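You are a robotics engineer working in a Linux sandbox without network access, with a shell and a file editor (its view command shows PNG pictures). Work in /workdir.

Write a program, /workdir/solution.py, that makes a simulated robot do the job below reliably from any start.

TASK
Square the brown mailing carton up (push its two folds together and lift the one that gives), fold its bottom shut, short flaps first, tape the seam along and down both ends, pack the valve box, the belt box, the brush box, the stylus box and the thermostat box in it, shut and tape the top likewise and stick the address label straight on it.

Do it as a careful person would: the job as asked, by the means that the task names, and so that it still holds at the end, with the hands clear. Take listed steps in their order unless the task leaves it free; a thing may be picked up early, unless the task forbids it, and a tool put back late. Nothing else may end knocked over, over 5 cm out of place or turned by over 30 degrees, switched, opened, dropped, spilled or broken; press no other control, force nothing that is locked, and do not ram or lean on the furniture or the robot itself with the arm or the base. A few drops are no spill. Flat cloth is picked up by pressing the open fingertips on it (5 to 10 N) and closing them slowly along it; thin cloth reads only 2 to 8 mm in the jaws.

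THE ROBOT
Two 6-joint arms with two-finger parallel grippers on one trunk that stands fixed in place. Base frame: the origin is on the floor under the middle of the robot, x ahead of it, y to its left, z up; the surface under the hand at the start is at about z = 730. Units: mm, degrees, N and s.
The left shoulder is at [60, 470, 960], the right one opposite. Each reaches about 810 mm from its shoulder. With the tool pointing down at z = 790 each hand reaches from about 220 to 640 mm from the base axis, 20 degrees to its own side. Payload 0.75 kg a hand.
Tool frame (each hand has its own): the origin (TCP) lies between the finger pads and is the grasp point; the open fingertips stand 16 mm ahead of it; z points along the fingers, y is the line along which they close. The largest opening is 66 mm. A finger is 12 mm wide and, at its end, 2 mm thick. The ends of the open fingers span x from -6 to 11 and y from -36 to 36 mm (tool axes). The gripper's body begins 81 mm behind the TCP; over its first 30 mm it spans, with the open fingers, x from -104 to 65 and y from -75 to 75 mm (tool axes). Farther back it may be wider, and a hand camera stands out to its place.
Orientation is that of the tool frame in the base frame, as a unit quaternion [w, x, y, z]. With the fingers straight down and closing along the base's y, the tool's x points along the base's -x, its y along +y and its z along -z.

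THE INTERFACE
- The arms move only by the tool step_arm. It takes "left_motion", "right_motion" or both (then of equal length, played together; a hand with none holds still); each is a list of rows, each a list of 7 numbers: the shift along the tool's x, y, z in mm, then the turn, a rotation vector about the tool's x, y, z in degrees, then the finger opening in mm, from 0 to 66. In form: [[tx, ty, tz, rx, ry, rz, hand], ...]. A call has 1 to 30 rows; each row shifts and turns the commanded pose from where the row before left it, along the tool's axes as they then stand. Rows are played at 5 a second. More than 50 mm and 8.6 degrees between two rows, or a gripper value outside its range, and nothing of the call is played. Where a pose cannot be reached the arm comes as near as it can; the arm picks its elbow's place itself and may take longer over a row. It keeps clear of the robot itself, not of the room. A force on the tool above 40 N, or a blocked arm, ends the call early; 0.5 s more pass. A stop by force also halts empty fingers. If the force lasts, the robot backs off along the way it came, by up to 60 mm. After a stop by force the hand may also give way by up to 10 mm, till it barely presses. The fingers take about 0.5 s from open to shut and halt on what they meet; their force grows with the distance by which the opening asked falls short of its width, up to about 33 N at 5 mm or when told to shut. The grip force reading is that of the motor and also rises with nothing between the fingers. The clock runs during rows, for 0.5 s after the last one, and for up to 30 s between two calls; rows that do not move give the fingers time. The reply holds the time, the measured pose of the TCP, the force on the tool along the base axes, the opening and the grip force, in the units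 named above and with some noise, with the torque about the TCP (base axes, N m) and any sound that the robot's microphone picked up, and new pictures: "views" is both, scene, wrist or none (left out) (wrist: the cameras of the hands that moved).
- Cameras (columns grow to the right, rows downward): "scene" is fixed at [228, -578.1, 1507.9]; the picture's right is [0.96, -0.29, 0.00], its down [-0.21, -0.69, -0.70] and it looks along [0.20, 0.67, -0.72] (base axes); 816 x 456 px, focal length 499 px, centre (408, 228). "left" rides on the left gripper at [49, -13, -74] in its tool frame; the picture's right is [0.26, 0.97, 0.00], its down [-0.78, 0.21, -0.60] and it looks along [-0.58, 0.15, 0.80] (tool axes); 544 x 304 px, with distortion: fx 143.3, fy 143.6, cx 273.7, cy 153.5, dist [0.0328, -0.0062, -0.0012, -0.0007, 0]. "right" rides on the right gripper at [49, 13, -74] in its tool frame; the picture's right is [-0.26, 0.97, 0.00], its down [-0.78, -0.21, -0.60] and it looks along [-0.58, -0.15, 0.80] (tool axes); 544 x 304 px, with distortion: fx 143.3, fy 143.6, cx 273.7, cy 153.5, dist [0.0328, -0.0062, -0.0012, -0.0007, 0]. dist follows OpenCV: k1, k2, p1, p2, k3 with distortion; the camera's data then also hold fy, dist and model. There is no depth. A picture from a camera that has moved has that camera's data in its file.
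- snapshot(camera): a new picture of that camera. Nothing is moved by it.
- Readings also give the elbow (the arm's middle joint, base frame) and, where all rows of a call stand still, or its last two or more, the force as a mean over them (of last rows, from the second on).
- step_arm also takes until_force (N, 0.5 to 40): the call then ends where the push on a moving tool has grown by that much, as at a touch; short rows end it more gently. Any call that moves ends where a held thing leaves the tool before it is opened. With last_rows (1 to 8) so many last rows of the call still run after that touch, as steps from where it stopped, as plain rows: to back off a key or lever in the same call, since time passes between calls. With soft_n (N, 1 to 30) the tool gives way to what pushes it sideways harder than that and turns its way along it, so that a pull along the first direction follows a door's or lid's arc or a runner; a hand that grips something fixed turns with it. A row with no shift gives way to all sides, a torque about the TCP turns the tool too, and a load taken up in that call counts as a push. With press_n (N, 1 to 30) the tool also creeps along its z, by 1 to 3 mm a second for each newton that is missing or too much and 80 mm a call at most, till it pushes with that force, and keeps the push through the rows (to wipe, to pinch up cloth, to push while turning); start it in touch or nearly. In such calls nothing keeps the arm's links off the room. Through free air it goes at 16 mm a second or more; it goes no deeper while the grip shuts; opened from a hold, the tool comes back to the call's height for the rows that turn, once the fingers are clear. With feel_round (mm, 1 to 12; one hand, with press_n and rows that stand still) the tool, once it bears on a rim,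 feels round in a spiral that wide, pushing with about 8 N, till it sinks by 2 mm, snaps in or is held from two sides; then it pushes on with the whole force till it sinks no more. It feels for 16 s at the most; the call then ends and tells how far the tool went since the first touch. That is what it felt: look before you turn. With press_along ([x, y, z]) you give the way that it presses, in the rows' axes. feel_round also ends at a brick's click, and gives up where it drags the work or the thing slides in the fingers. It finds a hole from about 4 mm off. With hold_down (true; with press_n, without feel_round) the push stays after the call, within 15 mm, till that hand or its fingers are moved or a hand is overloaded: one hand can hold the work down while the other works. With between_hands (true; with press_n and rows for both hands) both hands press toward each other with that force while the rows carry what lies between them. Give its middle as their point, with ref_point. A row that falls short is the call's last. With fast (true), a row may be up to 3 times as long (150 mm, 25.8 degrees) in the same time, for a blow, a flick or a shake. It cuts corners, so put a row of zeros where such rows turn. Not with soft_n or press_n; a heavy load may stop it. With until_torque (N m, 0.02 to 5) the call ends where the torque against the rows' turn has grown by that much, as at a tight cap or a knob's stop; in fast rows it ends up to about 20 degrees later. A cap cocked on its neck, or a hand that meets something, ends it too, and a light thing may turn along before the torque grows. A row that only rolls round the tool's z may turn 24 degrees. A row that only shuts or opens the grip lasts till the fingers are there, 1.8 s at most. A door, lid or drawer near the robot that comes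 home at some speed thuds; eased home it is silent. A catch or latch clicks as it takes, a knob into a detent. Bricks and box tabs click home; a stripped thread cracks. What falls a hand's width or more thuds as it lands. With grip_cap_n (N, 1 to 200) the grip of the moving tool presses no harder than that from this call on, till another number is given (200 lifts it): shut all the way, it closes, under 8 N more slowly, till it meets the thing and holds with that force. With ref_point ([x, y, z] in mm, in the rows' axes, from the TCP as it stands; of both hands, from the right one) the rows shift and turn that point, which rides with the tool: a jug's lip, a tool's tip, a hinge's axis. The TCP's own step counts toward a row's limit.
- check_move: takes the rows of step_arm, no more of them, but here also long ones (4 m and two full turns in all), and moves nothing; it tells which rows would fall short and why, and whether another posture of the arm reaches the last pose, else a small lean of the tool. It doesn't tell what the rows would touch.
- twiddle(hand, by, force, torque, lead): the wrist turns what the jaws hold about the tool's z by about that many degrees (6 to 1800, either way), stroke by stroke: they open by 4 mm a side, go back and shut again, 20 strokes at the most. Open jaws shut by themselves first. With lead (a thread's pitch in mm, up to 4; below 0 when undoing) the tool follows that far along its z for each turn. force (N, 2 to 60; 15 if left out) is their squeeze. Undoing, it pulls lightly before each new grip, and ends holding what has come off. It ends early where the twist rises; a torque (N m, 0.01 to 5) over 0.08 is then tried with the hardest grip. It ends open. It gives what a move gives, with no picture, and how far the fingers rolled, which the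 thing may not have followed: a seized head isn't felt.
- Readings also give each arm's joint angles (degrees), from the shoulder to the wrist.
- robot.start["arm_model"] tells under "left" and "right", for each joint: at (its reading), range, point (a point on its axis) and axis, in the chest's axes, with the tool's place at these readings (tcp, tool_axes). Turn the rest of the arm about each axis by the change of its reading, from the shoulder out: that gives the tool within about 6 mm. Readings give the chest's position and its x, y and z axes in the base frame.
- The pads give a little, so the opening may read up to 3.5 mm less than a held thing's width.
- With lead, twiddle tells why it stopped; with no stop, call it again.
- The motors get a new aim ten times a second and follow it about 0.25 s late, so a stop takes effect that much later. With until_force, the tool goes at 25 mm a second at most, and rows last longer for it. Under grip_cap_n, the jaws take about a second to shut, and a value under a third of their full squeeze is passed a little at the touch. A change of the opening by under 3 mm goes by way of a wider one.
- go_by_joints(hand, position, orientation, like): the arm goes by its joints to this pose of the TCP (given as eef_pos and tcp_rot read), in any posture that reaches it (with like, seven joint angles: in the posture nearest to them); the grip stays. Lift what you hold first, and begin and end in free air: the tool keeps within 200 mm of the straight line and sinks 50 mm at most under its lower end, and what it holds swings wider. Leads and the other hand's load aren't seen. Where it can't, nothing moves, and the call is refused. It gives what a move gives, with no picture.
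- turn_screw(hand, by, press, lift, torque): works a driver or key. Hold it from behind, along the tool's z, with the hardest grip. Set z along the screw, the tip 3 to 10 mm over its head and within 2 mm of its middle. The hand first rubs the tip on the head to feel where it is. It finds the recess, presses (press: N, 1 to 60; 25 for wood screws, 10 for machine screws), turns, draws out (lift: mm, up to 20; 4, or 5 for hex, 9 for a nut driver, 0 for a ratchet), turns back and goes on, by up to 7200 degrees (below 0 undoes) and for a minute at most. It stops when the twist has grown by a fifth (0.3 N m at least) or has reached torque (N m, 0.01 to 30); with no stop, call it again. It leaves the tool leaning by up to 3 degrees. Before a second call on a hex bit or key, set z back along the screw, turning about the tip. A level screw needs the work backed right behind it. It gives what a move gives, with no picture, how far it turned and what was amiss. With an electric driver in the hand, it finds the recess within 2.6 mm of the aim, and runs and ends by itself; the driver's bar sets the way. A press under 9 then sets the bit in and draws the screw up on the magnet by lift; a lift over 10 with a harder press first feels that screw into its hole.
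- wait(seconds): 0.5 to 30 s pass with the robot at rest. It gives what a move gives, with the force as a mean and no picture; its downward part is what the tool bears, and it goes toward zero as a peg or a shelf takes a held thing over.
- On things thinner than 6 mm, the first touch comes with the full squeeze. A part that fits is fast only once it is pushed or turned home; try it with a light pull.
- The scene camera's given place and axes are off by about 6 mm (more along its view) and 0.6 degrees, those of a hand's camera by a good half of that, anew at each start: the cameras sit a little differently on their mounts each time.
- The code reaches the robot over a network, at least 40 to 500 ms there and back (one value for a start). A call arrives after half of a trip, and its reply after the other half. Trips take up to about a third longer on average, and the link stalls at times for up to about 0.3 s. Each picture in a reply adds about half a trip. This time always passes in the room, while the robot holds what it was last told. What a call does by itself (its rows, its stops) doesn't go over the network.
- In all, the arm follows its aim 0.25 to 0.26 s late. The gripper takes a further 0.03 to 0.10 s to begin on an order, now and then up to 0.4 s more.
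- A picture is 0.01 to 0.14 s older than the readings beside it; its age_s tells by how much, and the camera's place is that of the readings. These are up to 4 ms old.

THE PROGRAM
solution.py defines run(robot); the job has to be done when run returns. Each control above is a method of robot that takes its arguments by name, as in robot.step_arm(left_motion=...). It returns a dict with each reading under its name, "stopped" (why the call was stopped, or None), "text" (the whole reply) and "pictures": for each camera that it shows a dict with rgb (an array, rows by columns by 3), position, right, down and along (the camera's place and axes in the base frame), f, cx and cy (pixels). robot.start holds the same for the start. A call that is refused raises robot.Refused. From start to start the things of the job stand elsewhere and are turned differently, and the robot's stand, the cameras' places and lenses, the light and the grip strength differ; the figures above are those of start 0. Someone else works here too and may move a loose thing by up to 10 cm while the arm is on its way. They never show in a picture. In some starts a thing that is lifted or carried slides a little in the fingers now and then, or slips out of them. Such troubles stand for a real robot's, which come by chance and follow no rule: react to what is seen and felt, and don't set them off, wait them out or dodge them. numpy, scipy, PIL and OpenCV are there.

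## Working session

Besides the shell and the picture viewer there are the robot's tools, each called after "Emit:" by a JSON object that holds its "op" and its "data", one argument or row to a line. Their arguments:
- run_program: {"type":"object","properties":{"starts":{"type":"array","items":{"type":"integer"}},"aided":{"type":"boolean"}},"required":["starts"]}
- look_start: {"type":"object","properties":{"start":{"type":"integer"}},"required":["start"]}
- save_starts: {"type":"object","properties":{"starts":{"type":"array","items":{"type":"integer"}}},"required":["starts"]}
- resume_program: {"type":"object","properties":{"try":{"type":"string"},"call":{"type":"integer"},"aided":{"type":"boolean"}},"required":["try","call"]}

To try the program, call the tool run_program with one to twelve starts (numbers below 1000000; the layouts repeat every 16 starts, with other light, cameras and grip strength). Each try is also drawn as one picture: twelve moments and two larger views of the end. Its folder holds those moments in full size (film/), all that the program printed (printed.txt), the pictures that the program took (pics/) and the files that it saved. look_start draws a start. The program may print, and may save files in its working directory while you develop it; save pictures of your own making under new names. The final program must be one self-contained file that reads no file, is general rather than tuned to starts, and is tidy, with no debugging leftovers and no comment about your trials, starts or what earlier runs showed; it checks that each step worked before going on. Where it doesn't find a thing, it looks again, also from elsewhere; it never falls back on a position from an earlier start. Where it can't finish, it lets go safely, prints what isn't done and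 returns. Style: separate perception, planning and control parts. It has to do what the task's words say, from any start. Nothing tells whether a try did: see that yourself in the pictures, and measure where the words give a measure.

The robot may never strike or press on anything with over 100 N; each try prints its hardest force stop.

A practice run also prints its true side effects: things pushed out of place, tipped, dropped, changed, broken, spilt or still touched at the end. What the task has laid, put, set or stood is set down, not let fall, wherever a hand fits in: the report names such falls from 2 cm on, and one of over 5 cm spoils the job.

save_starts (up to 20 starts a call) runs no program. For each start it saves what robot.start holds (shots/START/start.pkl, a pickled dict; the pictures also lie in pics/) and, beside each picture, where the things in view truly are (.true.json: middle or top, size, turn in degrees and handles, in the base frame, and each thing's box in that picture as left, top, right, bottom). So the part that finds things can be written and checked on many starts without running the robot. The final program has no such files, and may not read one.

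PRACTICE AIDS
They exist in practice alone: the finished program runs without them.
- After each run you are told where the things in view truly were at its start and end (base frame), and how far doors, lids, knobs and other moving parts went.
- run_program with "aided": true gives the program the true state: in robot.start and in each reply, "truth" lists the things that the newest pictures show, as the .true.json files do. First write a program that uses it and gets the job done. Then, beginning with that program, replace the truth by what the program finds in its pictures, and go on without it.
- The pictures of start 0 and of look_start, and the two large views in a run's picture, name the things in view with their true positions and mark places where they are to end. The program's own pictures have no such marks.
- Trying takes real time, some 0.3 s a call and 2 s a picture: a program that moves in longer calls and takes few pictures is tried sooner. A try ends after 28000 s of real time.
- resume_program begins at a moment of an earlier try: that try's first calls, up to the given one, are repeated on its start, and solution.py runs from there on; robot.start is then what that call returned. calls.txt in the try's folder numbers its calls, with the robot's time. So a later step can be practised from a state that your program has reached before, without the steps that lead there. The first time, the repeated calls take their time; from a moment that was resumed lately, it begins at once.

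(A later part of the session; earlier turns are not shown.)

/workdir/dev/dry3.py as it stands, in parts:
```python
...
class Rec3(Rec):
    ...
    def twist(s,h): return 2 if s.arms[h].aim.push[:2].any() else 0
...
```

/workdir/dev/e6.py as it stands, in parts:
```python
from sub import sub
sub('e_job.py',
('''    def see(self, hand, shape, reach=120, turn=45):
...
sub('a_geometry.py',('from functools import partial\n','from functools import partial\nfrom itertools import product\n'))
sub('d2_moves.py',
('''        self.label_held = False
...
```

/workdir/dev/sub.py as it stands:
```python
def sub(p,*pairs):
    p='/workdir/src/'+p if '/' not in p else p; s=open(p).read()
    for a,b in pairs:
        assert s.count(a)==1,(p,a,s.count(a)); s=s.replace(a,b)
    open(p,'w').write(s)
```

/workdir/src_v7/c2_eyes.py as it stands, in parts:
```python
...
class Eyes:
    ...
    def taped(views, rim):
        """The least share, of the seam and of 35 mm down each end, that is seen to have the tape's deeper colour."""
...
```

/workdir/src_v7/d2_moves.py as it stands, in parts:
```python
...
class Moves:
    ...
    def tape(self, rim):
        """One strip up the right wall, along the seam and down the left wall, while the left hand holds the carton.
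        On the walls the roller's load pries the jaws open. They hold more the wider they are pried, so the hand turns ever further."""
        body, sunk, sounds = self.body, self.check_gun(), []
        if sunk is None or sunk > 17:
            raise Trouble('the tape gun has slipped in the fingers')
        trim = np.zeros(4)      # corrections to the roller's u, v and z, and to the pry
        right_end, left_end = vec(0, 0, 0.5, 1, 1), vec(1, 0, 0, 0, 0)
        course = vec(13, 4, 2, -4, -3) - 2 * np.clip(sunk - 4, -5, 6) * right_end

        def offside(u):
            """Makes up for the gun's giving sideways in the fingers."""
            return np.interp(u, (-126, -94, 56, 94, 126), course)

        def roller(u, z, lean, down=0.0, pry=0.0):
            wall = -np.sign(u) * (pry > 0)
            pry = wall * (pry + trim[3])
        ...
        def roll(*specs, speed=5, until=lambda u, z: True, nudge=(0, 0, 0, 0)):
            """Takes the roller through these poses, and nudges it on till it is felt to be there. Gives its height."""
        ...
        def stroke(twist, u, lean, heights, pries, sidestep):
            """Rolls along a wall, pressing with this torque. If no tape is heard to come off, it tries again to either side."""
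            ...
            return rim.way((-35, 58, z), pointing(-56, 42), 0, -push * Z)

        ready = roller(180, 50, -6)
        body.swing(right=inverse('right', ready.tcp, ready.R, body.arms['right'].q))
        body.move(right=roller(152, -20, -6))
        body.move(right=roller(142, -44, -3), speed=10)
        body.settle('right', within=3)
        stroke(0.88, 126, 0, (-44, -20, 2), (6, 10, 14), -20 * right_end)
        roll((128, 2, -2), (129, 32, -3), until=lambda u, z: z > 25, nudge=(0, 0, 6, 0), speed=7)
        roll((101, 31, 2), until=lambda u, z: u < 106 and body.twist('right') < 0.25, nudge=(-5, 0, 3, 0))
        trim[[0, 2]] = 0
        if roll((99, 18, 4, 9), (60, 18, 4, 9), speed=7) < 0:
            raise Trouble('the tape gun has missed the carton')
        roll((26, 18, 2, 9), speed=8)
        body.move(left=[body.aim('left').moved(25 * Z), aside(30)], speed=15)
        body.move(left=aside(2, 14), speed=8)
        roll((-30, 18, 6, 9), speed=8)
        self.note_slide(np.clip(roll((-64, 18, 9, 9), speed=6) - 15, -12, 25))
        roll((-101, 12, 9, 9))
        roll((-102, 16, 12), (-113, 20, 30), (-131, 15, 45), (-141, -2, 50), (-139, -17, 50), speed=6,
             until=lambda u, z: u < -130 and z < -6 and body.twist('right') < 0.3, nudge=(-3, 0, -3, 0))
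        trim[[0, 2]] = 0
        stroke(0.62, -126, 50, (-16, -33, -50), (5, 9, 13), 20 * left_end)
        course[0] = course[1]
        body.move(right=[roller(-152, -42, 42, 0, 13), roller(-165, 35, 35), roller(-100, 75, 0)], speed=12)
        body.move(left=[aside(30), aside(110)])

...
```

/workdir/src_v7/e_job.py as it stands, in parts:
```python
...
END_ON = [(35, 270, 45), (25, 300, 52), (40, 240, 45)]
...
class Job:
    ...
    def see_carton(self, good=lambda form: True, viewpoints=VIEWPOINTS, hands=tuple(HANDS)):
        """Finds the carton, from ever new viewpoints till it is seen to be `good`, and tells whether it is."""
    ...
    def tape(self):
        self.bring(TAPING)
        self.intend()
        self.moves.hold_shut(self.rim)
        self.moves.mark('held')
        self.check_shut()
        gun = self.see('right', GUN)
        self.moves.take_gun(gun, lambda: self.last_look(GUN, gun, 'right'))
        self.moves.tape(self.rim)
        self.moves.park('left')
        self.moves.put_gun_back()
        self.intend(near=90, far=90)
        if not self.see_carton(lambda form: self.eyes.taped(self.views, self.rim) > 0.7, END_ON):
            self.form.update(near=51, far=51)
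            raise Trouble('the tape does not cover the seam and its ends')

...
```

```bash
cd /workdir/dev; cat > /tmp/ed1.py <<'EOF'
from sub import sub
sub('d2_moves.py',
("""        right_end, left_end = vec(0, 0, 0.5, 1, 1), vec(1, 0, 0, 0, 0)
        course = vec(13, 4, 2, -4, -3) - 2""","""        right_end, left_end = vec(0, 0, 0.2, 0.5, 1, 1), vec(1, 0, 0, 0, 0, 0)
        course = vec(13, 3, -2, -4, -12, -6) - 2"""),
("np.interp(u, (-126, -94, 56, 94, 126), course)","np.interp(u, (-126, -94, 20, 56, 96, 126), course)"),
("""        roll((128, 2, -2), (129, 32, -3), until=lambda u, z: z > 25, nudge=(0, 0, 6, 0), speed=7)
        roll((101, 31, 2), until=lambda u, z: u < 106 and body.twist('right') < 0.25, nudge=(-5, 0, 3, 0))
        trim[[0, 2]] = 0
        if roll((99, 18, 4, 9), (60, 18, 4, 9), speed=7) < 0:""",
"""        roll((128, 2, -2), (129, 37, -3), until=lambda u, z: z > 30, nudge=(0, 0, 6, 0), speed=7)
        roll((95, 36, 2), until=lambda u, z: u < 100 and body.twist('right') < 0.25, nudge=(-5, 0, 3, 0))
        trim[[0, 2]] = 0
        if roll((94, 18, 4, 9), (60, 18, 4, 9), speed=7) < 0:"""),
("stroke(0.62, -126, 50, (-16, -33, -50), (5, 9, 13), 20 * left_end)","stroke(0.62, -126, 50, (-16, -10, -33, -50), (5, 9, 11, 13), 20 * left_end)"),
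)
sub('e_job.py',
("""        if not self.see_carton(lambda form: self.eyes.taped(self.views, self.rim) > 0.7, END_ON):""",
"""        wanted = 0.93 if self.failures < 2 else 0.7
        if not self.see_carton(lambda form: self.eyes.taped(self.views, self.rim) > wanted, END_ON):"""))
EOF
PYTHONPATH=/workdir/dev python3 /tmp/ed1.py; cat ../src/c2_eyes.py; cat ../solution_dev.py; time NOISE=1 python3 dry3.py 0 4 6 2>&1 | tail -20
```

```text
# ======================================================================================
# Perception, part 2: the things of the job. Their frames lie on the table unless told otherwise
# ======================================================================================

BOXES = {'valve': (104, 38, 38), 'belt': (84, 55, 24), 'brush': (66, 42, 28), 'stylus': (50, 36, 22), 'thermostat': (46, 46, 32)}
BOX_PAINTS = {'valve': 'red', 'belt': 'blue', 'brush': 'green', 'stylus': 'yellow', 'thermostat': 'orange'}


def box_shape(name, size):
    return Shape(BOX_PAINTS[name] + ' white', [block((-0.5, 0.5), (-0.5, 0.5), (0, 1)) * size], step=5)


BOX_SHAPES = {name: box_shape(name, size) for name, size in BOXES.items()}
TABLE = Shape('table', [block((0, 700), (-1170, 0), (-0.2, 0))], step=16)
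BOARD = Shape('card', [block((-100, 100), (-150, 150), (0, 9))])
LABEL = Shape('white', [block((-57, 57), (-38, 38), (0, 0.3))], step=6)
GUN = Shape('red orange', [drum(38, 11, 52, (4, 54)), block((-155, -25), (-28.5, -6.5), (14, 44))], step=6)
FLAT = Shape('card', [wedge((-50, 50), (-189.5, 0, 7), (190.5, 7, 12.5)), block((-186, 27), (-131, 131), (0, 3)),
                      wedge((-128, 128), (-187, 4.5, 7.5), (-33, 9.5, 12.5)), block((-27, 187), (-131.5, 131.5), (9.5, 12.5)),
                      wedge((-128, 128), (33, 1, 4), (187, 6, 9))])

# The erected carton: u runs along its length from its left end to its right one. The rims are the long flaps' hinges.
HEAD_RIM, FOOT_RIM = 182.0, 103.0
CARTON_PAINT = 'card orange'
SPREADS = {'skew': 20, 'near': 90, 'far': 90}


def lying(skew):
    """The opened carton on its front wall, with the end walls leaning to the right by this angle."""
    c, s = cos_sin(skew)
    return [np.vstack([block((shift - 112, shift + 112), (-130, 130), [z]) for shift, z in ((-80 * s, 0), (80 * s, 3 + 163 * c))])]


def standing(rim, skew, left, right, near, far):
    """The carton on its top flaps or on its bottom. The upper flaps are at 0 degrees when upright and at 90 when shut."""
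    c, s = cos_sin(skew)
    along, across = 113 * X, 83 * vec(s, c, 0)
    solids = [np.array([a * along + b * across + z * Z for a in (-1, 1) for b in (-1, 1) for z in (0, rim)])]
    for angle, middle, hinge in (left, -along, across), (right, along, across), (near, -across, along), (far, across, along):
        inward = unit(cross(Z, hinge)) * -np.sign(cross(Z, hinge) @ middle)
        c, s = cos_sin(angle)
        solids.append(np.array([middle + rim * Z + a * hinge + b * (c * Z + s * inward) + t * (c * inward - s * Z)
                                for a in (-0.97, 0.97) for b in (0, 79) for t in (0, 3)]))
    return solids


def carton_solids(**form):
    return standing(**form) if 'rim' in form else lying(**form)


def carton_shape(form):
    """The carton's shape for its form: no entry when flat, only the skew when opened, and all angles when it stands."""
    return Shape(CARTON_PAINT, carton_solids(**form)) if form else FLAT


class Eyes:
    """Takes pictures, calibrates the arms and cameras on them, and finds things in them."""

    def __init__(self, body):
        self.body, self.table = body, None
        self.rigs = {camera: np.zeros(len(spread)) for camera, spread in RIG_SPREAD.items()}
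        self.casts = {camera: np.zeros(2) for camera in RIG_SPREAD}

    def shoot(self, *cameras):
        views = [View(camera, self.body.robot.snapshot(camera=camera)['pictures'][camera], self.body.reply) for camera in cameras]
        return self.correct(views)

    def correct(self, views):
        for view in views:
            view.cast, view.table = self.casts[view.camera], self.table
            view.adjust(self.rigs[view.camera])
        return views

    @staticmethod
    def match(views, shape, guess, reach=110, turn=35):
        """The best place for the shape near the guess, the share of its outline that fits there, and how many points do."""
        size = max(np.linalg.norm(hull.points[:, :2], axis=1).max() for hull in shape.solids)
        step, results = np.clip(size / 7, 7, 15), []
        for widely in False, True:
            start = search(views, shape, guess, reach, turn, step) if widely else guess
            things = {shape: search(views, shape, start, step, min(turn, np.degrees(3 * step / size)), step / 3)}
            fit(views, things, (6, 4, 3, 2))
            results.append((things[shape], *agreement(views, shape, things[shape])))
            if results[-1][1] > 0.75 and results[-1][2] > 25:
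                break
        return max(results, key=lambda result: result[1] * result[2])

    def find(self, views, shape, guess, reach=110, turn=35, share=0.5):
        place, fitting, count = self.match(views, shape, guess, reach, turn)
        return place if fitting >= share and count >= 14 else None

    def stray_box(self, views, name, near):
        """The place and the size, as it lies, of a box that may be anywhere near a place and on any face; or None."""
        a, b, c = BOXES[name]
        near = search(views, Shape(BOX_PAINTS[name], [BOX_SHAPES[name].solids[0].points]), near, 180, 90, 10)
        options = [(*self.match(views, box_shape(name, size), near, 25, 90), size) for size in sorted({(a, b, c), (a, c, b), (b, c, a)})]
        place, fitting, count, size = max(options, key=lambda option: option[1] * (option[2] >= 14) + 0.1 * (option[3] == BOXES[name]))
        body = place.origin + block(*(np.linspace(-s / 2, s / 2, 9) for s in size[:2]), np.linspace(0, size[2], 3)) @ place.R.T
        coloured = max((sample(view.paint(BOX_PAINTS[name]), view.project(body)) > 0).mean() for view in views)
        return (place, size) if fitting >= 0.5 and count >= 14 and coloured > 0.15 else None

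    def carton(self, views, form, guess, reach, turn):
        """The carton's place and angles, given those to be expected, and how well they fit; None if the pictures don't show it so."""
        place = self.match(views, carton_shape(form), guess, reach, turn)[0]
        if form:
            place, form = moulded(views, CARTON_PAINT, carton_solids, place, form, {k: SPREADS[k] for k in SPREADS if k in form})
        shape = carton_shape(form)
        things = {shape: place}
        fit(views, things, (3, 2))
        fitting, count = agreement(views, shape, things[shape])
        return (things[shape], form, fitting) if fitting >= 0.55 and count >= 40 else None

    def likeliest(self, views, options, reach, turn):
        """Of several (place, form) that the carton may have, the best fitting: its place and angles as seen, and the form."""
        found = []
        for guess, form in options:
            seen = self.carton(views, form, guess, reach, turn)
            if seen:
                found.append((seen[2] + 0.08 * (form is options[0][1]), seen[:2], form))
                if seen[2] > 0.72:
                    break
        return max(found, key=lambda f: f[0])[1:] if found else None

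    def confirm(self, views, shape, place):
        """The place refined on these pictures, or None if they show that the thing is not about there."""
        seen, fitting, count = self.match(views, shape, place, 12, 6)
        return seen if fitting >= 0.3 and seen.gap(place, min(shape.high[0], 120)) < 14 else None

    @staticmethod
    def shows(views, paint, points):
        """Whether these points, as far as they are in view, have this colour."""
        return sum(sample(view.paint(paint), view.project(points)).sum() for view in views) >= 0

    @staticmethod
    def taped(views, rim):
        """The least share, of the seam and of 35 mm down each end, that is seen to have the tape's deeper colour."""
        path = np.array([s for s in range(-148, 149, 4) if abs(abs(s) - 113.5) > 7], float)
        on_top = np.abs(path) < 113.5
        points = rim.origin + np.stack([path.clip(-113.5, 113.5), 0 * path, np.minimum(115 - np.abs(path), 1.5)], 1) @ rim.R.T
        normals = np.where(on_top[:, None], Z, np.sign(path)[:, None] * rim.R[:, 0])
        seen, taped = np.zeros((2, len(path)), bool)
        for view in views:
            pixels, sight = view.project(points + np.multiply.outer([-50, 0, 50], rim.R[:, 1])[:, None]), view.pose[0] - points
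            clear = (sample(view.clear, pixels[1]) > 0.99) & ((sight * normals).sum(1) > 0.2 * np.linalg.norm(sight, axis=1))
            near, middle, far = np.linalg.norm(sample(view.chroma().astype(np.float32), pixels), axis=2)
            seen |= clear
            taped |= clear & (middle > np.maximum(near, far) + 0.1)
        return min(taped[part].sum() / max(seen[part].sum(), 3) for part in (on_top, path < -113.5, path > 113.5))

    def held_gun(self, tcp, axes, grip):
        """How far the held gun's roll lies off its place, along the gun's nominal `axes`, with its point `grip` at the TCP.
        None if the right hand's camera does not show the roll."""
        view, = self.shoot('right')
        shifts, score = block(range(-15, 45), [0], range(-26, 20)), 0
        for radius, paint, sign in (32.5, 'red', 1), (36.5, 'orange', 1), (50, 'orange', 1), (54, 'orange', -1):
            arc = np.array([vec(38, 11, 54) + radius * heading(angle) for angle in range(90, 271, 5)]) - grip
            score += sign * sample(view.paint(paint), view.project(tcp + (arc + shifts[:, None]) @ axes.T)).sum(1)
        return shifts[score.argmax()] if score.max() > 26 else None

    def calibrate(self, views):
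        """Works out the joint offsets and camera mounts together with the places of all things. None if one is missing."""
        self.casts = {camera: colour_cast([view for view in views if view.camera == camera]) for camera in self.rigs}
        self.correct(views)
        left, right = ([view for view in views if view.camera == hand] for hand in SIDE)
        things = {FLAT: search(views, FLAT, Place((400, -40, TABLE_Z), -92), 160, 45, 22),
                  TABLE: search(views, TABLE, Place((240, 567, TABLE_Z), 0), 130, 0, 20)}
        fit(views, things, (20, 16, 12, 8, 6, 4), self.rigs)
        self.correct(views)
        table = things[TABLE]
        things[LABEL] = self.find(right, LABEL, table.shifted(340, -840, 75), 130, 45, 0.4)
        things[GUN] = self.find(right, GUN, table.shifted(220, -990, 0), 140, 60, 0.4)
        for shape in BOX_SHAPES.values():
            things[shape] = self.find(left, shape, table.shifted(210, -200, 9), 190, 90, 0.4)
        if None in things.values():
            return None
        middle = np.mean([things[shape].point(0, 0, -9) for shape in BOX_SHAPES.values()], axis=0)
        things[BOARD] = self.match(views, BOARD, Place(middle, things[BOX_SHAPES['valve']].yaw + 90), 25, 10)[0]
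        fit(views, things, (5, 3, 2, 2), self.rigs)
        self.table = things[TABLE]
        self.correct(views)
        return things if min(agreement(side, FLAT, things[FLAT])[0] for side in (left, right)) > 0.5 else None
import sys; sys.path.insert(0,'/workdir/dev')
from full import *
run=runner(pics=(),patience=5)
time 874.3999999999991
spread_long_bo flare_long_flaps~ hands 0=24 4=24 6=24
spread_long_to flare_long_flaps~ hands 0=24 4=24 6=24
square_carton_ square_up r:handle 4=7
real	0m33.552s
user	0m30.939s
sys	0m2.799s
```

```bash
cd /workdir; sed -i 's/wanted = 0.93 if self.failures < 2 else 0.7/wanted = 0.93 if self.failures < 3 else 0.7/' src/e_job.py; cp solution_dev.py solution.py
```

```text
(no output)
```

Emit:
{"op": "run_program", "data": {
  "starts": [50,51,56,57,60,61,62,63],
  "aided": true
}}

```text
start 50: the program ran to its end; ended at 983 s after 520 calls; force stops 0; side effects: none; picture: runs/076_start50/film.png
truly, at the start (base frame, mm): brown mailing carton middle [327.0, -16.0, 732.0], turned -93.0 degrees; valve box middle [292.0, 283.0, 758.0], turned 178.0 degrees; brown mailing carton inside top [283.0, -14.0, 813.0], turned -93.0 degrees; belt box middle [287.0, 400.0, 751.0], turned 178.0 degrees; brush box middle [415.0, 282.0, 753.0], turned 178.0 degrees; stylus box middle [387.0, 401.0, 750.0], turned 178.0 degrees; thermostat box middle [471.0, 382.0, 755.0], turned 178.0 degrees; address label middle [509.0, -280.0, 805.0], turned -90.0 degrees; brown mailing carton front bottom flap middle [236.0, -11.0, 732.0], turned to 0.0 degrees (shut 90.0, open 0.0); brown mailing carton left wall middle [329.0, 14.0, 738.0], turned to 2.0 degrees (shut 90.0, open 0.0); brown mailing carton left bottom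 flap middle [241.0, 18.0, 738.0], turned to 0.0 degrees (shut 90.0, open 0.0); brown mailing carton back wall middle [318.0, -176.0, 741.0], turned to 178.0 degrees (shut 90.0, open 0.0); brown mailing carton back bottom flap middle [227.0, -171.0, 741.0], turned to 0.0 degrees (shut 90.0, open 0.0); brown mailing carton right wall middle [317.0, -206.0, 735.0], turned to 2.0 degrees (shut 90.0, open 0.0); brown mailing carton front top flap middle [418.0, -21.0, 732.0], turned to 0.0 degrees (shut 90.0, open 0.0); brown mailing carton right bottom flap middle [229.0, -201.0, 735.0], turned to -0.0 degrees (shut 90.0, open 0.0)
truly, at the end (base frame, mm): brown mailing carton middle [431.0, 68.0, 782.0], turned -90.0 degrees; address label middle [308.0, 58.0, 835.0], turned 0.0 degrees; brown mailing carton left top flap middle [350.0, 137.0, 829.0], turned to 89.9 degrees (shut 90.0, open 0.0); brown mailing carton left wall middle [349.0, 177.0, 782.0], turned to 87.7 degrees (shut 90.0, open 0.0)
truly, parts that move: brown mailing carton front bottom flap turns from 90 (shut) to 0 (open) degrees: 0 at the start, -42.6 to 90.6 on the way, 90 at the end; brown mailing carton left wall turns from 90 (shut) to 0 (open) degrees: 2 at the start, 2 to 110.5 on the way, 87.7 at the end; brown mailing carton left bottom flap turns from 90 (shut) to 0 (open) degrees: 0 at the start, 0 to 157.4 on the way, 89.7 at the end; brown mailing carton back wall turns from 90 (shut) to 0 (open) degrees: 178 at the start, 45 to 178 on the way, 92.3 at the end; brown mailing carton back bottom flap turns from 90 (shut) to 0 (open) degrees: 0 at the start, -50 to 90.4 on the way, 90 at the end; brown mailing carton right wall turns from 90 (shut) to 0 (open) degrees: 2 at the start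, 2 to 135 on the way, 87.7 at the end; brown mailing carton front top flap turns from 90 (shut) to 0 (open) degrees: 0 at the start, -89.5 to 90.3 on the way, 89.8 at the end; brown mailing carton right bottom flap turns from 90 (shut) to 0 (open) degrees: -0 at the start, -0 to 152.8 on the way, 89.7 at the end
UNDONE 0

start 51: the program ran to its end; ended at 1511 s after 678 calls; force stops 0; side effects: none; picture: runs/076_start51/film.png
truly, at the start (base frame, mm): brown mailing carton middle [374.0, -16.0, 732.0], turned -67.0 degrees; valve box middle [319.0, 286.0, 758.0], turned -175.0 degrees; brown mailing carton inside top [333.0, -34.0, 813.0], turned -67.0 degrees; belt box middle [299.0, 400.0, 751.0], turned -175.0 degrees; brush box middle [441.0, 300.0, 753.0], turned -175.0 degrees; stylus box middle [398.0, 414.0, 750.0], turned -175.0 degrees; thermostat box middle [483.0, 406.0, 755.0], turned -175.0 degrees; address label middle [550.0, -310.0, 805.0], turned -97.0 degrees; order board middle [391.0, 358.0, 734.0], turned 95.0 degrees; brown mailing carton left bottom flap middle [282.0, -23.0, 738.0], turned to 0.0 degrees (shut 90.0, open 0.0); brown mailing carton front bottom flap middle [290.0, -52.0, 732.0], turned to 0.0 degrees (shut 90.0, open 0.0); brown mailing carton left wall middle [362.0, 11.0, 738.0], turned to 2.0 degrees (shut 90.0, open 0.0); brown mailing carton back bottom flap middle [353.0, -199.0, 741.0], turned to 0.0 degrees (shut 90.0, open 0.0); brown mailing carton back wall middle [437.0, -163.0, 741.0], turned to 178.0 degrees (shut 90.0, open 0.0); brown mailing carton left top flap middle [442.0, 46.0, 738.0], turned to 0.0 degrees (shut 90.0, open 0.0); brown mailing carton front top flap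 middle [458.0, 20.0, 732.0], turned to 0.0 degrees (shut 90.0, open 0.0)
truly, at the end (base frame, mm): address label middle [315.0, 49.0, 835.0], turned 8.0 degrees; brown mailing carton left top flap middle [349.0, 131.0, 829.0], turned to 89.9 degrees (shut 90.0, open 0.0); red tape gun middle [443.0, -464.0, 759.0], turned 5.0 degrees; brown mailing carton left wall middle [342.0, 172.0, 782.0], turned to 87.7 degrees (shut 90.0, open 0.0)
truly, parts that move: brown mailing carton left bottom flap turns from 90 (shut) to 0 (open) degrees: 0 at the start, 0 to 156.5 on the way, 89.7 at the end; brown mailing carton front bottom flap turns from 90 (shut) to 0 (open) degrees: 0 at the start, -50.8 to 90.6 on the way, 90 at the end; brown mailing carton left wall turns from 90 (shut) to 0 (open) degrees: 2 at the start, 2 to 110.1 on the way, 87.7 at the end; brown mailing carton back bottom flap turns from 90 (shut) to 0 (open) degrees: 0 at the start, -57 to 90.4 on the way, 90 at the end; brown mailing carton back wall turns from 90 (shut) to 0 (open) degrees: 178 at the start, 45 to 178 on the way, 92.3 at the end; brown mailing carton left top flap turns from 90 (shut) to 0 (open) degrees: 0 at the start, 0 to 130.9 on the way, 89.9 at the end; brown mailing carton front top flap turns from 90 (shut) to 0 (open) degrees: 0 at the start, -88 to 90.3 on the way, 90.2 at the end; brown mailing carton back top flap turns from 90 (shut) to 0 (open) degrees: 0 at the start, -88.3 to 90.3 on the way, 90.2 at the end
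trouble 92 the flat carton does not come to a free place
trouble 547 the tape does not cover the seam and its ends
UNDONE 0

start 56: the program ran to its end; ended at 1002 s after 522 calls; force stops 0; side effects: none; picture: runs/076_start56/film.png
truly, at the start (base frame, mm): brown mailing carton middle [406.0, 18.0, 732.0], turned -87.0 degrees; valve box middle [535.0, 421.0, 758.0], turned 2.0 degrees; brown mailing carton inside top [362.0, 16.0, 813.0], turned -87.0 degrees; belt box middle [549.0, 306.0, 751.0], turned 2.0 degrees; brush box middle [412.0, 413.0, 753.0], turned 2.0 degrees; stylus box middle [449.0, 297.0, 750.0], turned 2.0 degrees; thermostat box middle [365.0, 309.0, 755.0], turned 2.0 degrees; address label middle [597.0, -277.0, 805.0], turned -92.0 degrees; brown mailing carton left bottom flap middle [317.0, 43.0, 738.0], turned to 0.0 degrees (shut 90.0, open 0.0); brown mailing carton front bottom flap middle [315.0, 13.0, 732.0], turned to 0.0 degrees (shut 90.0, open 0.0); brown mailing carton left wall middle [404.0, 48.0, 738.0], turned to 2.0 degrees (shut 90.0, open 0.0); brown mailing carton back bottom flap middle [325.0, -147.0, 741.0], turned to 0.0 degrees (shut 90.0, open 0.0); brown mailing carton back wall middle [416.0, -141.0, 741.0], turned to 178.0 degrees (shut 90.0, open 0.0); brown mailing carton left top flap middle [492.0, 54.0, 738.0], turned to 0.0 degrees (shut 90.0, open 0.0); brown mailing carton front top flap middle [497.0, 24.0, 732.0], turned to 0.0 degrees (shut 90.0, open 0.0); brown mailing carton back top flap middle [507.0, -136.0, 741.0], turned to 0.0 degrees (shut 90.0, open 0.0)
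truly, at the end (base frame, mm): address label middle [324.0, 52.0, 835.0], turned 11.0 degrees; brown mailing carton left top flap middle [353.0, 129.0, 829.0], turned to 90.0 degrees (shut 90.0, open 0.0); brown mailing carton left wall middle [344.0, 168.0, 782.0], turned to 87.7 degrees (shut 90.0, open 0.0)
truly, parts that move: brown mailing carton left bottom flap turns from 90 (shut) to 0 (open) degrees: 0 at the start, 0 to 157.9 on the way, 89.7 at the end; brown mailing carton front bottom flap turns from 90 (shut) to 0 (open) degrees: 0 at the start, -48.9 to 90.9 on the way, 90 at the end; brown mailing carton left wall turns from 90 (shut) to 0 (open) degrees: 2 at the start, 2 to 111.8 on the way, 87.7 at the end; brown mailing carton back bottom flap turns from 90 (shut) to 0 (open) degrees: 0 at the start, -58.7 to 90.5 on the way, 90 at the end; brown mailing carton back wall turns from 90 (shut) to 0 (open) degrees: 178 at the start, 45 to 178 on the way, 92.3 at the end; brown mailing carton left top flap turns from 90 (shut) to 0 (open) degrees: 0 at the start, 0 to 130.8 on the way, 90 at the end; brown mailing carton front top flap turns from 90 (shut) to 0 (open) degrees: 0 at the start, -86.4 to 90.3 on the way, 90.2 at the end; brown mailing carton back top flap turns from 90 (shut) to 0 (open) degrees: 0 at the start, -94.3 to 90.3 on the way, 90.3 at the end
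trouble 44 it has been moved
UNDONE 0

start 57: the program ran to its end; ended at 1086 s after 537 calls; force stops 0; side effects: none; picture: runs/076_start57/film.png
truly, at the start (base frame, mm): brown mailing carton middle [390.0, 55.0, 732.0], turned -90.0 degrees; valve box middle [315.0, 469.0, 758.0], turned 87.0 degrees; brown mailing carton inside top [345.0, 55.0, 813.0], turned -90.0 degrees; belt box middle [431.0, 473.0, 751.0], turned 87.0 degrees; brush box middle [313.0, 346.0, 753.0], turned 87.0 degrees; stylus box middle [431.0, 373.0, 750.0], turned 87.0 degrees; thermostat box middle [412.0, 290.0, 755.0], turned 87.0 degrees; address label middle [559.0, -280.0, 805.0], turned -90.0 degrees; brown mailing carton front bottom flap middle [299.0, 55.0, 732.0], turned to 0.0 degrees (shut 90.0, open 0.0); brown mailing carton left bottom flap middle [303.0, 85.0, 738.0], turned to 0.0 degrees (shut 90.0, open 0.0); brown mailing carton back bottom flap middle [299.0, -105.0, 741.0], turned to 0.0 degrees (shut 90.0, open 0.0); brown mailing carton left wall middle [390.0, 85.0, 738.0], turned to 2.0 degrees (shut 90.0, open 0.0); brown mailing carton back wall middle [390.0, -105.0, 741.0], turned to 178.0 degrees (shut 90.0, open 0.0); brown mailing carton right bottom flap middle [303.0, -135.0, 735.0], turned to -0.0 degrees (shut 90.0, open 0.0); brown mailing carton right wall middle [390.0, -135.0, 735.0], turned to 2.0 degrees (shut 90.0, open 0.0); brown mailing carton left top flap middle [477.0, 85.0, 738.0], turned to 0.0 degrees (shut 90.0, open 0.0)
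truly, at the end (base frame, mm): brown mailing carton middle [430.0, 63.0, 782.0], turned -82.0 degrees; address label middle [311.0, 51.0, 835.0], turned 8.0 degrees; brown mailing carton left top flap middle [341.0, 120.0, 829.0], turned to 90.0 degrees (shut 90.0, open 0.0); brown mailing carton left wall middle [334.0, 160.0, 782.0], turned to 87.7 degrees (shut 90.0, open 0.0)
truly, parts that move: brown mailing carton front bottom flap turns from 90 (shut) to 0 (open) degrees: 0 at the start, -55.7 to 90.6 on the way, 90.2 at the end; brown mailing carton left bottom flap turns from 90 (shut) to 0 (open) degrees: 0 at the start, 0 to 157.5 on the way, 89.7 at the end; brown mailing carton back bottom flap turns from 90 (shut) to 0 (open) degrees: 0 at the start, -54.5 to 90.4 on the way, 90 at the end; brown mailing carton left wall turns from 90 (shut) to 0 (open) degrees: 2 at the start, 2 to 112.2 on the way, 87.7 at the end; brown mailing carton back wall turns from 90 (shut) to 0 (open) degrees: 178 at the start, 45 to 178 on the way, 92.3 at the end; brown mailing carton right bottom flap turns from 90 (shut) to 0 (open) degrees: -0 at the start, -0 to 153.6 on the way, 89.8 at the end; brown mailing carton right wall turns from 90 (shut) to 0 (open) degrees: 2 at the start, 2 to 135 on the way, 87.7 at the end; brown mailing carton left top flap turns from 90 (shut) to 0 (open) degrees: 0 at the start, 0 to 130.8 on the way, 90 at the end
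trouble 303 it has been moved
UNDONE 0

start 60: the program ran to its end; ended at 748 s after 382 calls; force stops 0; side effects: none; picture: runs/076_start60/film.png
truly, at the start (base frame, mm): brown mailing carton middle [310.0, 18.0, 732.0], turned -94.0 degrees; valve box middle [422.0, 444.0, 758.0], turned 11.0 degrees; brown mailing carton inside top [266.0, 21.0, 813.0], turned -94.0 degrees; belt box middle [453.0, 332.0, 751.0], turned 11.0 degrees; brush box middle [302.0, 418.0, 753.0], turned 11.0 degrees; stylus box middle [356.0, 309.0, 750.0], turned 11.0 degrees; thermostat box middle [270.0, 308.0, 755.0], turned 11.0 degrees; address label middle [492.0, -262.0, 805.0], turned -95.0 degrees; brown mailing carton left wall middle [312.0, 48.0, 738.0], turned to 2.0 degrees (shut 90.0, open 0.0); brown mailing carton left top flap middle [399.0, 43.0, 738.0], turned to 0.0 degrees (shut 90.0, open 0.0); brown mailing carton front top flap middle [401.0, 12.0, 732.0], turned to 0.0 degrees (shut 90.0, open 0.0); brown mailing carton left bottom flap middle [225.0, 54.0, 738.0], turned to 0.0 degrees (shut 90.0, open 0.0); brown mailing carton front bottom flap middle [219.0, 24.0, 732.0], turned to 0.0 degrees (shut 90.0, open 0.0); brown mailing carton back wall middle [300.0, -141.0, 741.0], turned to 178.0 degrees (shut 90.0, open 0.0); brown mailing carton back top flap middle [391.0, -147.0, 741.0], turned to 0.0 degrees (shut 90.0, open 0.0); brown mailing carton back bottom flap middle [208.0, -135.0, 741.0], turned to 0.0 degrees (shut 90.0, open 0.0)
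truly, at the end (base frame, mm): brown mailing carton middle [322.0, -75.0, 861.0], turned -54.0 degrees; valve box middle [422.0, 444.0, 758.0], turned 11.0 degrees; brown mailing carton inside top [387.0, -26.0, 906.0], turned -54.0 degrees; belt box middle [453.0, 332.0, 751.0], turned 11.0 degrees; brush box middle [302.0, 418.0, 753.0], turned 11.0 degrees; stylus box middle [356.0, 309.0, 750.0], turned 11.0 degrees; thermostat box middle [270.0, 308.0, 755.0], turned 11.0 degrees; address label middle [492.0, -262.0, 805.0], turned -95.0 degrees; brown mailing carton left bottom flap middle [346.0, 28.0, 905.0], turned to 95.2 degrees (shut 90.0, open 0.0); brown mailing carton left wall middle [323.0, 61.0, 861.0], turned to 87.6 degrees (shut 90.0, open 0.0)
truly, parts that move: brown mailing carton left wall turns from 90 (shut) to 0 (open) degrees: 2 at the start, 2 to 110.2 on the way, 87.6 at the end; brown mailing carton left top flap turns from 90 (shut) to 0 (open) degrees: 0 at the start, 0 to 0 on the way, 0 at the end; brown mailing carton front top flap turns from 90 (shut) to 0 (open) degrees: 0 at the start, -4.5 to 1.9 on the way, -0.5 at the end; brown mailing carton left bottom flap turns from 90 (shut) to 0 (open) degrees: 0 at the start, 0 to 157.2 on the way, 95.2 at the end; brown mailing carton front bottom flap turns from 90 (shut) to 0 (open) degrees: 0 at the start, -48.3 to 90.9 on the way, 90.4 at the end; brown mailing carton back wall turns from 90 (shut) to 0 (open) degrees: 178 at the start, 45 to 178 on the way, 92.4 at the end; brown mailing carton back top flap turns from 90 (shut) to 0 (open) degrees: 0 at the start, 0 to 1.8 on the way, 1.1 at the end; brown mailing carton back bottom flap turns from 90 (shut) to 0 (open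) degrees: 0 at the start, -55.8 to 90.5 on the way, 90.4 at the end
trouble 204 an arm cannot follow its path
trouble 250 a long flap does not lie flat
trouble 336 it is not to be seen
trouble 369 it has been moved
UNDONE 15

start 61: the program ran to its end; ended at 1080 s after 532 calls; force stops 0; side effects: none; picture: runs/076_start61/film.png
truly, at the start (base frame, mm): valve box middle [413.0, 308.0, 758.0], turned 171.0 degrees; brown mailing carton inside top [433.0, 62.0, 813.0], turned -99.0 degrees; belt box middle [421.0, 424.0, 751.0], turned 171.0 degrees; brush box middle [536.0, 293.0, 753.0], turned 171.0 degrees; stylus box middle [521.0, 414.0, 750.0], turned 171.0 degrees; thermostat box middle [602.0, 387.0, 755.0], turned 171.0 degrees; address label middle [639.0, -278.0, 805.0], turned -88.0 degrees; brown mailing carton back bottom flap middle [363.0, -89.0, 741.0], turned to 0.0 degrees (shut 90.0, open 0.0); brown mailing carton front bottom flap middle [387.0, 69.0, 732.0], turned to 0.0 degrees (shut 90.0, open 0.0); brown mailing carton left bottom flap middle [395.0, 98.0, 738.0], turned to 0.0 degrees (shut 90.0, open 0.0); brown mailing carton back wall middle [453.0, -103.0, 741.0], turned to 178.0 degrees (shut 90.0, open 0.0); order board middle [501.0, 362.0, 734.0], turned 81.0 degrees; brown mailing carton left wall middle [481.0, 85.0, 738.0], turned to 2.0 degrees (shut 90.0, open 0.0); brown mailing carton back top flap middle [543.0, -117.0, 741.0], turned to 0.0 degrees (shut 90.0, open 0.0); brown mailing carton front top flap middle [567.0, 42.0, 732.0], turned to 0.0 degrees (shut 90.0, open 0.0); brown mailing carton left top flap middle [568.0, 72.0, 738.0], turned to 0.0 degrees (shut 90.0, open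 0.0)
truly, at the end (base frame, mm): brown mailing carton middle [460.0, 68.0, 782.0], turned -84.0 degrees; address label middle [341.0, 50.0, 835.0], turned 7.0 degrees; brown mailing carton left top flap middle [373.0, 127.0, 829.0], turned to 90.0 degrees (shut 90.0, open 0.0); brown mailing carton left wall middle [367.0, 167.0, 782.0], turned to 87.7 degrees (shut 90.0, open 0.0)
truly, parts that move: brown mailing carton back bottom flap turns from 90 (shut) to 0 (open) degrees: 0 at the start, -53.7 to 90.4 on the way, 90 at the end; brown mailing carton front bottom flap turns from 90 (shut) to 0 (open) degrees: 0 at the start, -48.2 to 90.7 on the way, 90 at the end; brown mailing carton left bottom flap turns from 90 (shut) to 0 (open) degrees: 0 at the start, 0 to 157.2 on the way, 89.7 at the end; brown mailing carton back wall turns from 90 (shut) to 0 (open) degrees: 178 at the start, 45 to 178 on the way, 92.3 at the end; brown mailing carton left wall turns from 90 (shut) to 0 (open) degrees: 2 at the start, 2 to 112.1 on the way, 87.7 at the end; brown mailing carton back top flap turns from 90 (shut) to 0 (open) degrees: 0 at the start, -95.1 to 90.3 on the way, 90.2 at the end; brown mailing carton front top flap turns from 90 (shut) to 0 (open) degrees: 0 at the start, -94.7 to 90.3 on the way, 90.2 at the end; brown mailing carton left top flap turns from 90 (shut) to 0 (open) degrees: 0 at the start, 0 to 130.7 on the way, 90 at the end
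trouble 312 it has been moved
UNDONE 0

start 62: the program ran to its end; ended at 1130 s after 546 calls; force stops 0; side effects: none; picture: runs/076_start62/film.png
truly, at the start (base frame, mm): brown mailing carton middle [412.0, 54.0, 732.0], turned -71.0 degrees; valve box middle [489.0, 398.0, 758.0], turned -3.0 degrees; brown mailing carton inside top [370.0, 39.0, 813.0], turned -71.0 degrees; belt box middle [494.0, 281.0, 751.0], turned -3.0 degrees; brush box middle [366.0, 400.0, 753.0], turned -3.0 degrees; stylus box middle [394.0, 281.0, 750.0], turned -3.0 degrees; thermostat box middle [310.0, 300.0, 755.0], turned -3.0 degrees; address label middle [543.0, -273.0, 805.0], turned -85.0 degrees; brown mailing carton front bottom flap middle [326.0, 24.0, 732.0], turned to 0.0 degrees (shut 90.0, open 0.0); brown mailing carton left bottom flap middle [320.0, 54.0, 738.0], turned to 0.0 degrees (shut 90.0, open 0.0); brown mailing carton back bottom flap middle [378.0, -127.0, 741.0], turned to 0.0 degrees (shut 90.0, open 0.0); brown mailing carton left wall middle [402.0, 82.0, 738.0], turned to 2.0 degrees (shut 90.0, open 0.0); brown mailing carton back wall middle [464.0, -97.0, 741.0], turned to 178.0 degrees (shut 90.0, open 0.0); order board middle [408.0, 335.0, 734.0], turned -93.0 degrees; brown mailing carton left top flap middle [485.0, 111.0, 738.0], turned to 0.0 degrees (shut 90.0, open 0.0); brown mailing carton front top flap middle [499.0, 83.0, 732.0], turned to 0.0 degrees (shut 90.0, open 0.0)
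truly, at the end (base frame, mm): brown mailing carton middle [431.0, 62.0, 782.0], turned -85.0 degrees; address label middle [307.0, 50.0, 835.0], turned 5.0 degrees; brown mailing carton left top flap middle [345.0, 122.0, 829.0], turned to 90.0 degrees (shut 90.0, open 0.0); brown mailing carton left wall middle [340.0, 163.0, 782.0], turned to 87.6 degrees (shut 90.0, open 0.0)
truly, parts that move: brown mailing carton front bottom flap turns from 90 (shut) to 0 (open) degrees: 0 at the start, -50.4 to 90.7 on the way, 90 at the end; brown mailing carton left bottom flap turns from 90 (shut) to 0 (open) degrees: 0 at the start, 0 to 157.8 on the way, 89.7 at the end; brown mailing carton back bottom flap turns from 90 (shut) to 0 (open) degrees: 0 at the start, -57.5 to 90.4 on the way, 90 at the end; brown mailing carton left wall turns from 90 (shut) to 0 (open) degrees: 2 at the start, 2 to 112.4 on the way, 87.6 at the end; brown mailing carton back wall turns from 90 (shut) to 0 (open) degrees: 178 at the start, 45 to 178 on the way, 92.4 at the end; brown mailing carton left top flap turns from 90 (shut) to 0 (open) degrees: 0 at the start, 0 to 130.7 on the way, 90 at the end; brown mailing carton front top flap turns from 90 (shut) to 0 (open) degrees: 0 at the start, -92.7 to 90.3 on the way, 90.2 at the end; brown mailing carton back top flap turns from 90 (shut) to 0 (open) degrees: 0 at the start, -93.1 to 90.3 on the way, 90.3 at the end
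UNDONE 0

start 63: the program ran to its end; ended at 649 s after 341 calls; force stops 1, the hardest at 40 N; side effects: none; picture: runs/076_start63/film.png
truly, at the start (base frame, mm): brown mailing carton middle [316.0, 78.0, 732.0], turned -95.0 degrees; valve box middle [355.0, 464.0, 758.0], turned 87.0 degrees; brown mailing carton inside top [271.0, 82.0, 813.0], turned -95.0 degrees; belt box middle [472.0, 468.0, 751.0], turned 87.0 degrees; brush box middle [353.0, 341.0, 753.0], turned 87.0 degrees; stylus box middle [471.0, 368.0, 750.0], turned 87.0 degrees; thermostat box middle [452.0, 285.0, 755.0], turned 87.0 degrees; address label middle [509.0, -280.0, 805.0], turned -90.0 degrees; brown mailing carton left wall middle [318.0, 108.0, 738.0], turned to 2.0 degrees (shut 90.0, open 0.0); brown mailing carton front bottom flap middle [225.0, 87.0, 732.0], turned to 0.0 degrees (shut 90.0, open 0.0); brown mailing carton left bottom flap middle [231.0, 116.0, 738.0], turned to 0.0 degrees (shut 90.0, open 0.0); brown mailing carton back wall middle [301.0, -81.0, 741.0], turned to 178.0 degrees (shut 90.0, open 0.0); brown mailing carton back bottom flap middle [210.0, -72.0, 741.0], turned to 0.0 degrees (shut 90.0, open 0.0); brown mailing carton front top flap middle [407.0, 70.0, 732.0], turned to 0.0 degrees (shut 90.0, open 0.0); brown mailing carton left top flap middle [405.0, 100.0, 738.0], turned to 0.0 degrees (shut 90.0, open 0.0); brown mailing carton back top flap middle [392.0, -89.0, 741.0], turned to 0.0 degrees (shut 90.0, open 0.0)
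truly, at the end (base frame, mm): brown mailing carton middle [317.0, -73.0, 861.0], turned -55.0 degrees; valve box middle [355.0, 464.0, 758.0], turned 87.0 degrees; brown mailing carton inside top [384.0, -26.0, 906.0], turned -55.0 degrees; belt box middle [472.0, 468.0, 751.0], turned 87.0 degrees; brush box middle [353.0, 341.0, 753.0], turned 87.0 degrees; stylus box middle [471.0, 368.0, 750.0], turned 87.0 degrees; thermostat box middle [452.0, 285.0, 755.0], turned 87.0 degrees; address label middle [526.0, -297.0, 805.0], turned -77.0 degrees; brown mailing carton left bottom flap middle [343.0, 29.0, 905.0], turned to 94.9 degrees (shut 90.0, open 0.0); brown mailing carton left wall middle [321.0, 63.0, 861.0], turned to 87.6 degrees (shut 90.0, open 0.0)
truly, parts that move: brown mailing carton left wall turns from 90 (shut) to 0 (open) degrees: 2 at the start, 2 to 135 on the way, 87.6 at the end; brown mailing carton front bottom flap turns from 90 (shut) to 0 (open) degrees: 0 at the start, -50.2 to 90.6 on the way, 53.4 at the end; brown mailing carton left bottom flap turns from 90 (shut) to 0 (open) degrees: 0 at the start, 0 to 157 on the way, 94.9 at the end; brown mailing carton back wall turns from 90 (shut) to 0 (open) degrees: 178 at the start, 45 to 178 on the way, 92.4 at the end; brown mailing carton back bottom flap turns from 90 (shut) to 0 (open) degrees: 0 at the start, -57.7 to 90.4 on the way, 53.4 at the end; brown mailing carton front top flap turns from 90 (shut) to 0 (open) degrees: 0 at the start, -2.6 to 2.3 on the way, 0.4 at the end; brown mailing carton left top flap turns from 90 (shut) to 0 (open) degrees: 0 at the start, 0 to 0 on the way, -0 at the end; brown mailing carton back top flap turns from 90 (shut) to 0 (open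) degrees: 0 at the start, -0.3 to 1.6 on the way, 1.4 at the end
trouble 159 an arm cannot follow its path
trouble 214 the tape gun has slipped in the fingers
trouble 256 a long flap does not lie flat
trouble 330 it has been moved
UNDONE 15
```

```bash
cd /workdir/runs; ls -d 076*; cat 076_start60/dev.txt | cut -c1-220 | sed -n '/STEP 5/,$p'
```

```text
076_start50
076_start51
076_start56
076_start57
076_start60
076_start61
076_start62
076_start63
STEP 5 fold the long bottom flaps call 109 t=236
  111 -- across l dp [4. 3. 5.] F [-2.  1. 27.] 0.0 r dp [ 0. -1.  2.] F [2. 3. 2.] 0.0
  114 -- long l dp [5. 3. 5.] F [-3. -0. 28.] 0.0 r dp [-1.  1.  4.] F [ 2.  4. 13.] 0.0
  118 -- long l dp [6. 2. 8.] F [-2.  4. 22.] 0.0 r dp [-4.  2.  4.] F [ 2.  3. 12.] 0.0
  125 carton (350,53,-87.5) 1 58 55 0.89 298 guess (348,55,-89.2) true (354,56,-87.0) 2 95 94 53 53
STEP 6 tape the bottom call 125 t=286
  138 carton (387,-30,-53.9) 2 17 81 0.85 247 guess (382,-33,-56.2) true (392,-29,-54.0) 2 95 93 53 53
  142 -- held l dp [ 0.  3. -1.] F [ 4. -6. 12.] 64.8 r dp [ 1. -2.  3.] F [3. 2. 2.] 0.1
  145 carton (388,-28,-54.6) 2 0 90 0.84 129 guess (387,-30,-53.9) true (393,-28,-54.0) 2 95 93 90 90
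  148 carton (389,-28,-53.5) 1 90 49 0.77 140 guess (387,-30,-53.9) true (393,-28,-54.0) 2 95 93 90 90
  151 see GUN (341,-447,-3.4) 0.47 44 guess (344,-445,-3.1) true (350,-447,-3.0)
  154 see GUN (342,-446,-2.8) 0.60 50 guess (344,-445,-3.1) true (350,-447,-3.0)
  158 see GUN (340,-447,-4.5) 0.81 77 guess (342,-446,-2.8) true (350,-447,-3.0)
  169 -- gun in hand [ 3.  0. -6.] [-42.  -17.5  20. ]
  174 -- (126.0, -44.0, 0.0, 0.0, 6.0) 121 -11 -47 [0. 0. 0. 0.] 22.8 rip [ 8.1 -1.3 -5.3] 1.04 33.3
  175 -- (126.0, -20.0, 0.0, 0.0, 10.0) 119 -12 -24 [0.  0.7 0.  0. ] 24.5 rip [  3.2  -4.4 -10.3] 1.13 32.7
  176 -- (126.0, 2.0, 0.0, 0.0, 14.0) 119 -10 -2 [0.  2.1 0.  0. ] 25.7 rip [  2.9  -4.1 -11.1] 1.33 33.6
  177 -- (129.0, 37.0, -3.0) 129 -8 32 [0.  2.1 0.  0. ] 21.6 None [ 0.4  0.5 -9.4] 0.05 32.7
  178 -- (95.0, 36.0, 2.0) 98 -16 33 [0.  0.6 0.  0. ] 21.6 None [ 5.9  5.3 -5.4] 0.01 33.1
  179 -- (60.0, 18.0, 4.0, 9.0) 72 -5 21 [0.  0.7 0.  0. ] 21.6 rip [-1.1 -4.8  7.4] 0.10 33.4
  180 -- (26.0, 18.0, 2.0, 9.0) 37 -1 21 [ 0.  -0.5  0.   0. ] 21.6 rip [-0.3 -5.4  7.2] 0.01 33.0
  183 -- (-30.0, 18.0, 6.0, 9.0) -21 0 21 [ 0.  -1.6  0.   0. ] 21.6 rip, rip [-0.5 -6.2  6.6] 0.11 32.8
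  184 -- (-64.0, 18.0, 9.0, 9.0) -55 3 21 [ 0.  -1.8  0.   0. ] 21.6 rip [-0.2 -6.7  5.5] 0.29 33.3
  185 -- (-101.0, 12.0, 9.0, 9.0) -91 5 15 [ 0.  -2.6  0.   0. ] 21.6 rip [-0.3 -7.   6. ] 0.25 33.1
  186 -- (-139.0, -17.0, 50.0) -135 9 -10 [ 0.  -2.8  0.   0. ] 21.6 None [-0.5  1.5 -0.1] 0.02 32.6
  187 -- (-126.0, -16.0, 50.0, 0.0, 5.0) -116 12 -10 [ 0.  -0.4  0.   0. ] 24.1 rip [-2.6 18.3 -6.9] 0.92 33.6
  188 -- (-126.0, -10.0, 50.0, 0.0, 9.0) -116 11 -7 [ 0.  -0.1  0.   0. ] 25.8 None [-3.2  4.4 -9.2] 0.97 33.5
  189 -- (-126.0, -33.0, 50.0, 0.0, 11.0) -118 13 -18 [0.  1.2 0.  0. ] 26.1 None [-4.2  5.5 -0.2] 0.98 33.0
  190 -- (-126.0, -50.0, 50.0, 0.0, 13.0) -119 13 -37 [0.  1.3 0.  0. ] 26.3 rip [-3.6  3.3 -1.2] 1.10 32.6
  196 -- gun in hand [21.  0. -9.] [-50.9 -17.5  20. ]
Trouble with "tape the bottom": an arm cannot follow its path
   at ['tape:205', 'put_gun_back:485', 'play:186'] call 204
   fB=90 lB=95 rB=93 fT=0 rT=0 rW=88
  218 -- gun in hand None [-63.  -17.5  20. ]
STEP 6 tape the bottom call 234 t=493
  238 carton (385,-28,-54.5) -2 21 88 0.71 211 guess (387,-30,-53.9) true (393,-27,-54.0) 2 95 93 90 90
  241 -- held l dp [ 0.  3. -1.] F [-1.  2. 19.] 65.7 r dp [ 2. -0. -5.] F [-2. -4. -5.] 21.3
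  244 carton NOT FOUND true (393,-28,-54.0) 2 95 93 90 90
  247 carton NOT FOUND true (393,-28,-54.0) 2 95 93 90 90
  250 carton NOT FOUND true (393,-28,-54.0) 2 95 93 90 90
Trouble with "tape the bottom": a long flap does not lie flat
   at ['tape:200', 'check_shut:219'] call 250
   bB=90 fB=90 lB=95 bT=1 lT=0 bW=92 lW=88
STEP 5 fold the long bottom flaps call 256 t=524
  260 carton (387,-29,-53.8) 0 21 85 0.76 228 guess (385,-28,-54.5) true (392,-26,-53.0) 2 95 93 90 90
  275 carton (354,62,-86.4) 2 88 85 0.92 267 guess (347,63,-88.8) true (359,63,-86.0) 2 95 93 90 90
  288 carton (354,62,-86.0) 3 88 85 0.90 260 guess (347,63,-88.8) true (359,63,-86.0) 2 95 93 90 90
  290 -- across l dp [ 1. -3. 17.] F [-3.  0. 26.] 0.0 r dp [ 1.  1. -1.] F [ 1.  1. -2.] 0.0
  293 -- long l dp [ 4. -2. 17.] F [-3.  1. 26.] 0.0 r dp [ 6. -3.  4.] F [ 1. -5. 20.] 0.0
  297 -- long l dp [-1.  2.  8.] F [-2.  6. 21.] 0.0 r dp [ 7. -3.  4.] F [ 1. -4. 16.] 0.0
  304 carton (355,61,-86.3) 2 88 85 0.85 270 guess (354,62,-86.0) true (360,64,-86.0) 2 95 93 90 90
STEP 6 tape the bottom call 304 t=630
  318 carton (385,-32,-53.9) 3 17 81 0.87 242 guess (382,-33,-56.2) true (390,-31,-54.0) 2 95 93 90 90
  321 -- held l dp [ 1.  3. -1.] F [-4.  4. 17.] 65.6 r dp [ 2.  2. -3.] F [3. 2. 2.] 0.0
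  324 carton (388,-34,-54.1) 5 0 90 0.81 119 guess (385,-32,-53.9) true (390,-32,-54.0) 2 95 93 90 90
  327 carton (385,-35,-54.2) 1 86 82 0.83 133 guess (385,-32,-53.9) true (390,-32,-54.0) 2 95 93 90 90
  330 see GUN (342,-412,0.8) 0.15 15 guess (342,-446,-2.8) true (373,-315,133.0)
  333 see GUN (480,-458,-69.7) 0.46 32 guess (342,-446,-2.8) true (373,-315,133.0)
  336 see GUN (460,-446,-81.5) 0.39 35 guess (342,-446,-2.8) true (373,-315,133.0)
Trouble with "tape the bottom": it is not to be seen
   at ['tape:201', 'see:94'] call 336
   bB=90 fB=90 lB=95 rB=93 lT=0 bW=92 lW=88 rW=88
STEP 6 tape the bottom call 344 t=694
  348 carton (383,-33,-55.1) 1 17 81 0.86 244 guess (385,-32,-53.9) true (389,-29,-53.0) 2 95 93 90 90
  352 -- held l dp [-1.  5. -1.] F [-1.  1. 16.] 65.8 r dp [ 2.  1. -1.] F [-4. -2. -3.] 0.0
  355 carton (386,-33,-54.6) 3 0 90 0.81 125 guess (383,-33,-55.1) true (389,-30,-53.0) 2 95 93 90 90
  358 carton (385,-33,-54.2) 1 90 52 0.75 136 guess (383,-33,-55.1) true (389,-30,-53.0) 2 95 93 90 90
  361 see GUN (442,-330,-36.1) 0.21 20 guess (342,-446,-2.8) true (373,-315,133.0)
  364 see GUN (480,-458,-70.0) 0.51 34 guess (342,-446,-2.8) true (373,-315,133.0)
  369 see GUN (490,-444,-59.3) 0.33 30 guess (480,-458,-70.0) true (373,-315,133.0)
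Trouble with "tape the bottom": it has been moved
   at ['tape:202', 'take_gun:461', '<lambda>:202', 'last_look:114'] call 369
   bB=90 fB=90 lB=95 rB=93 lT=0 bW=92 lW=88
END 382 748.0
```

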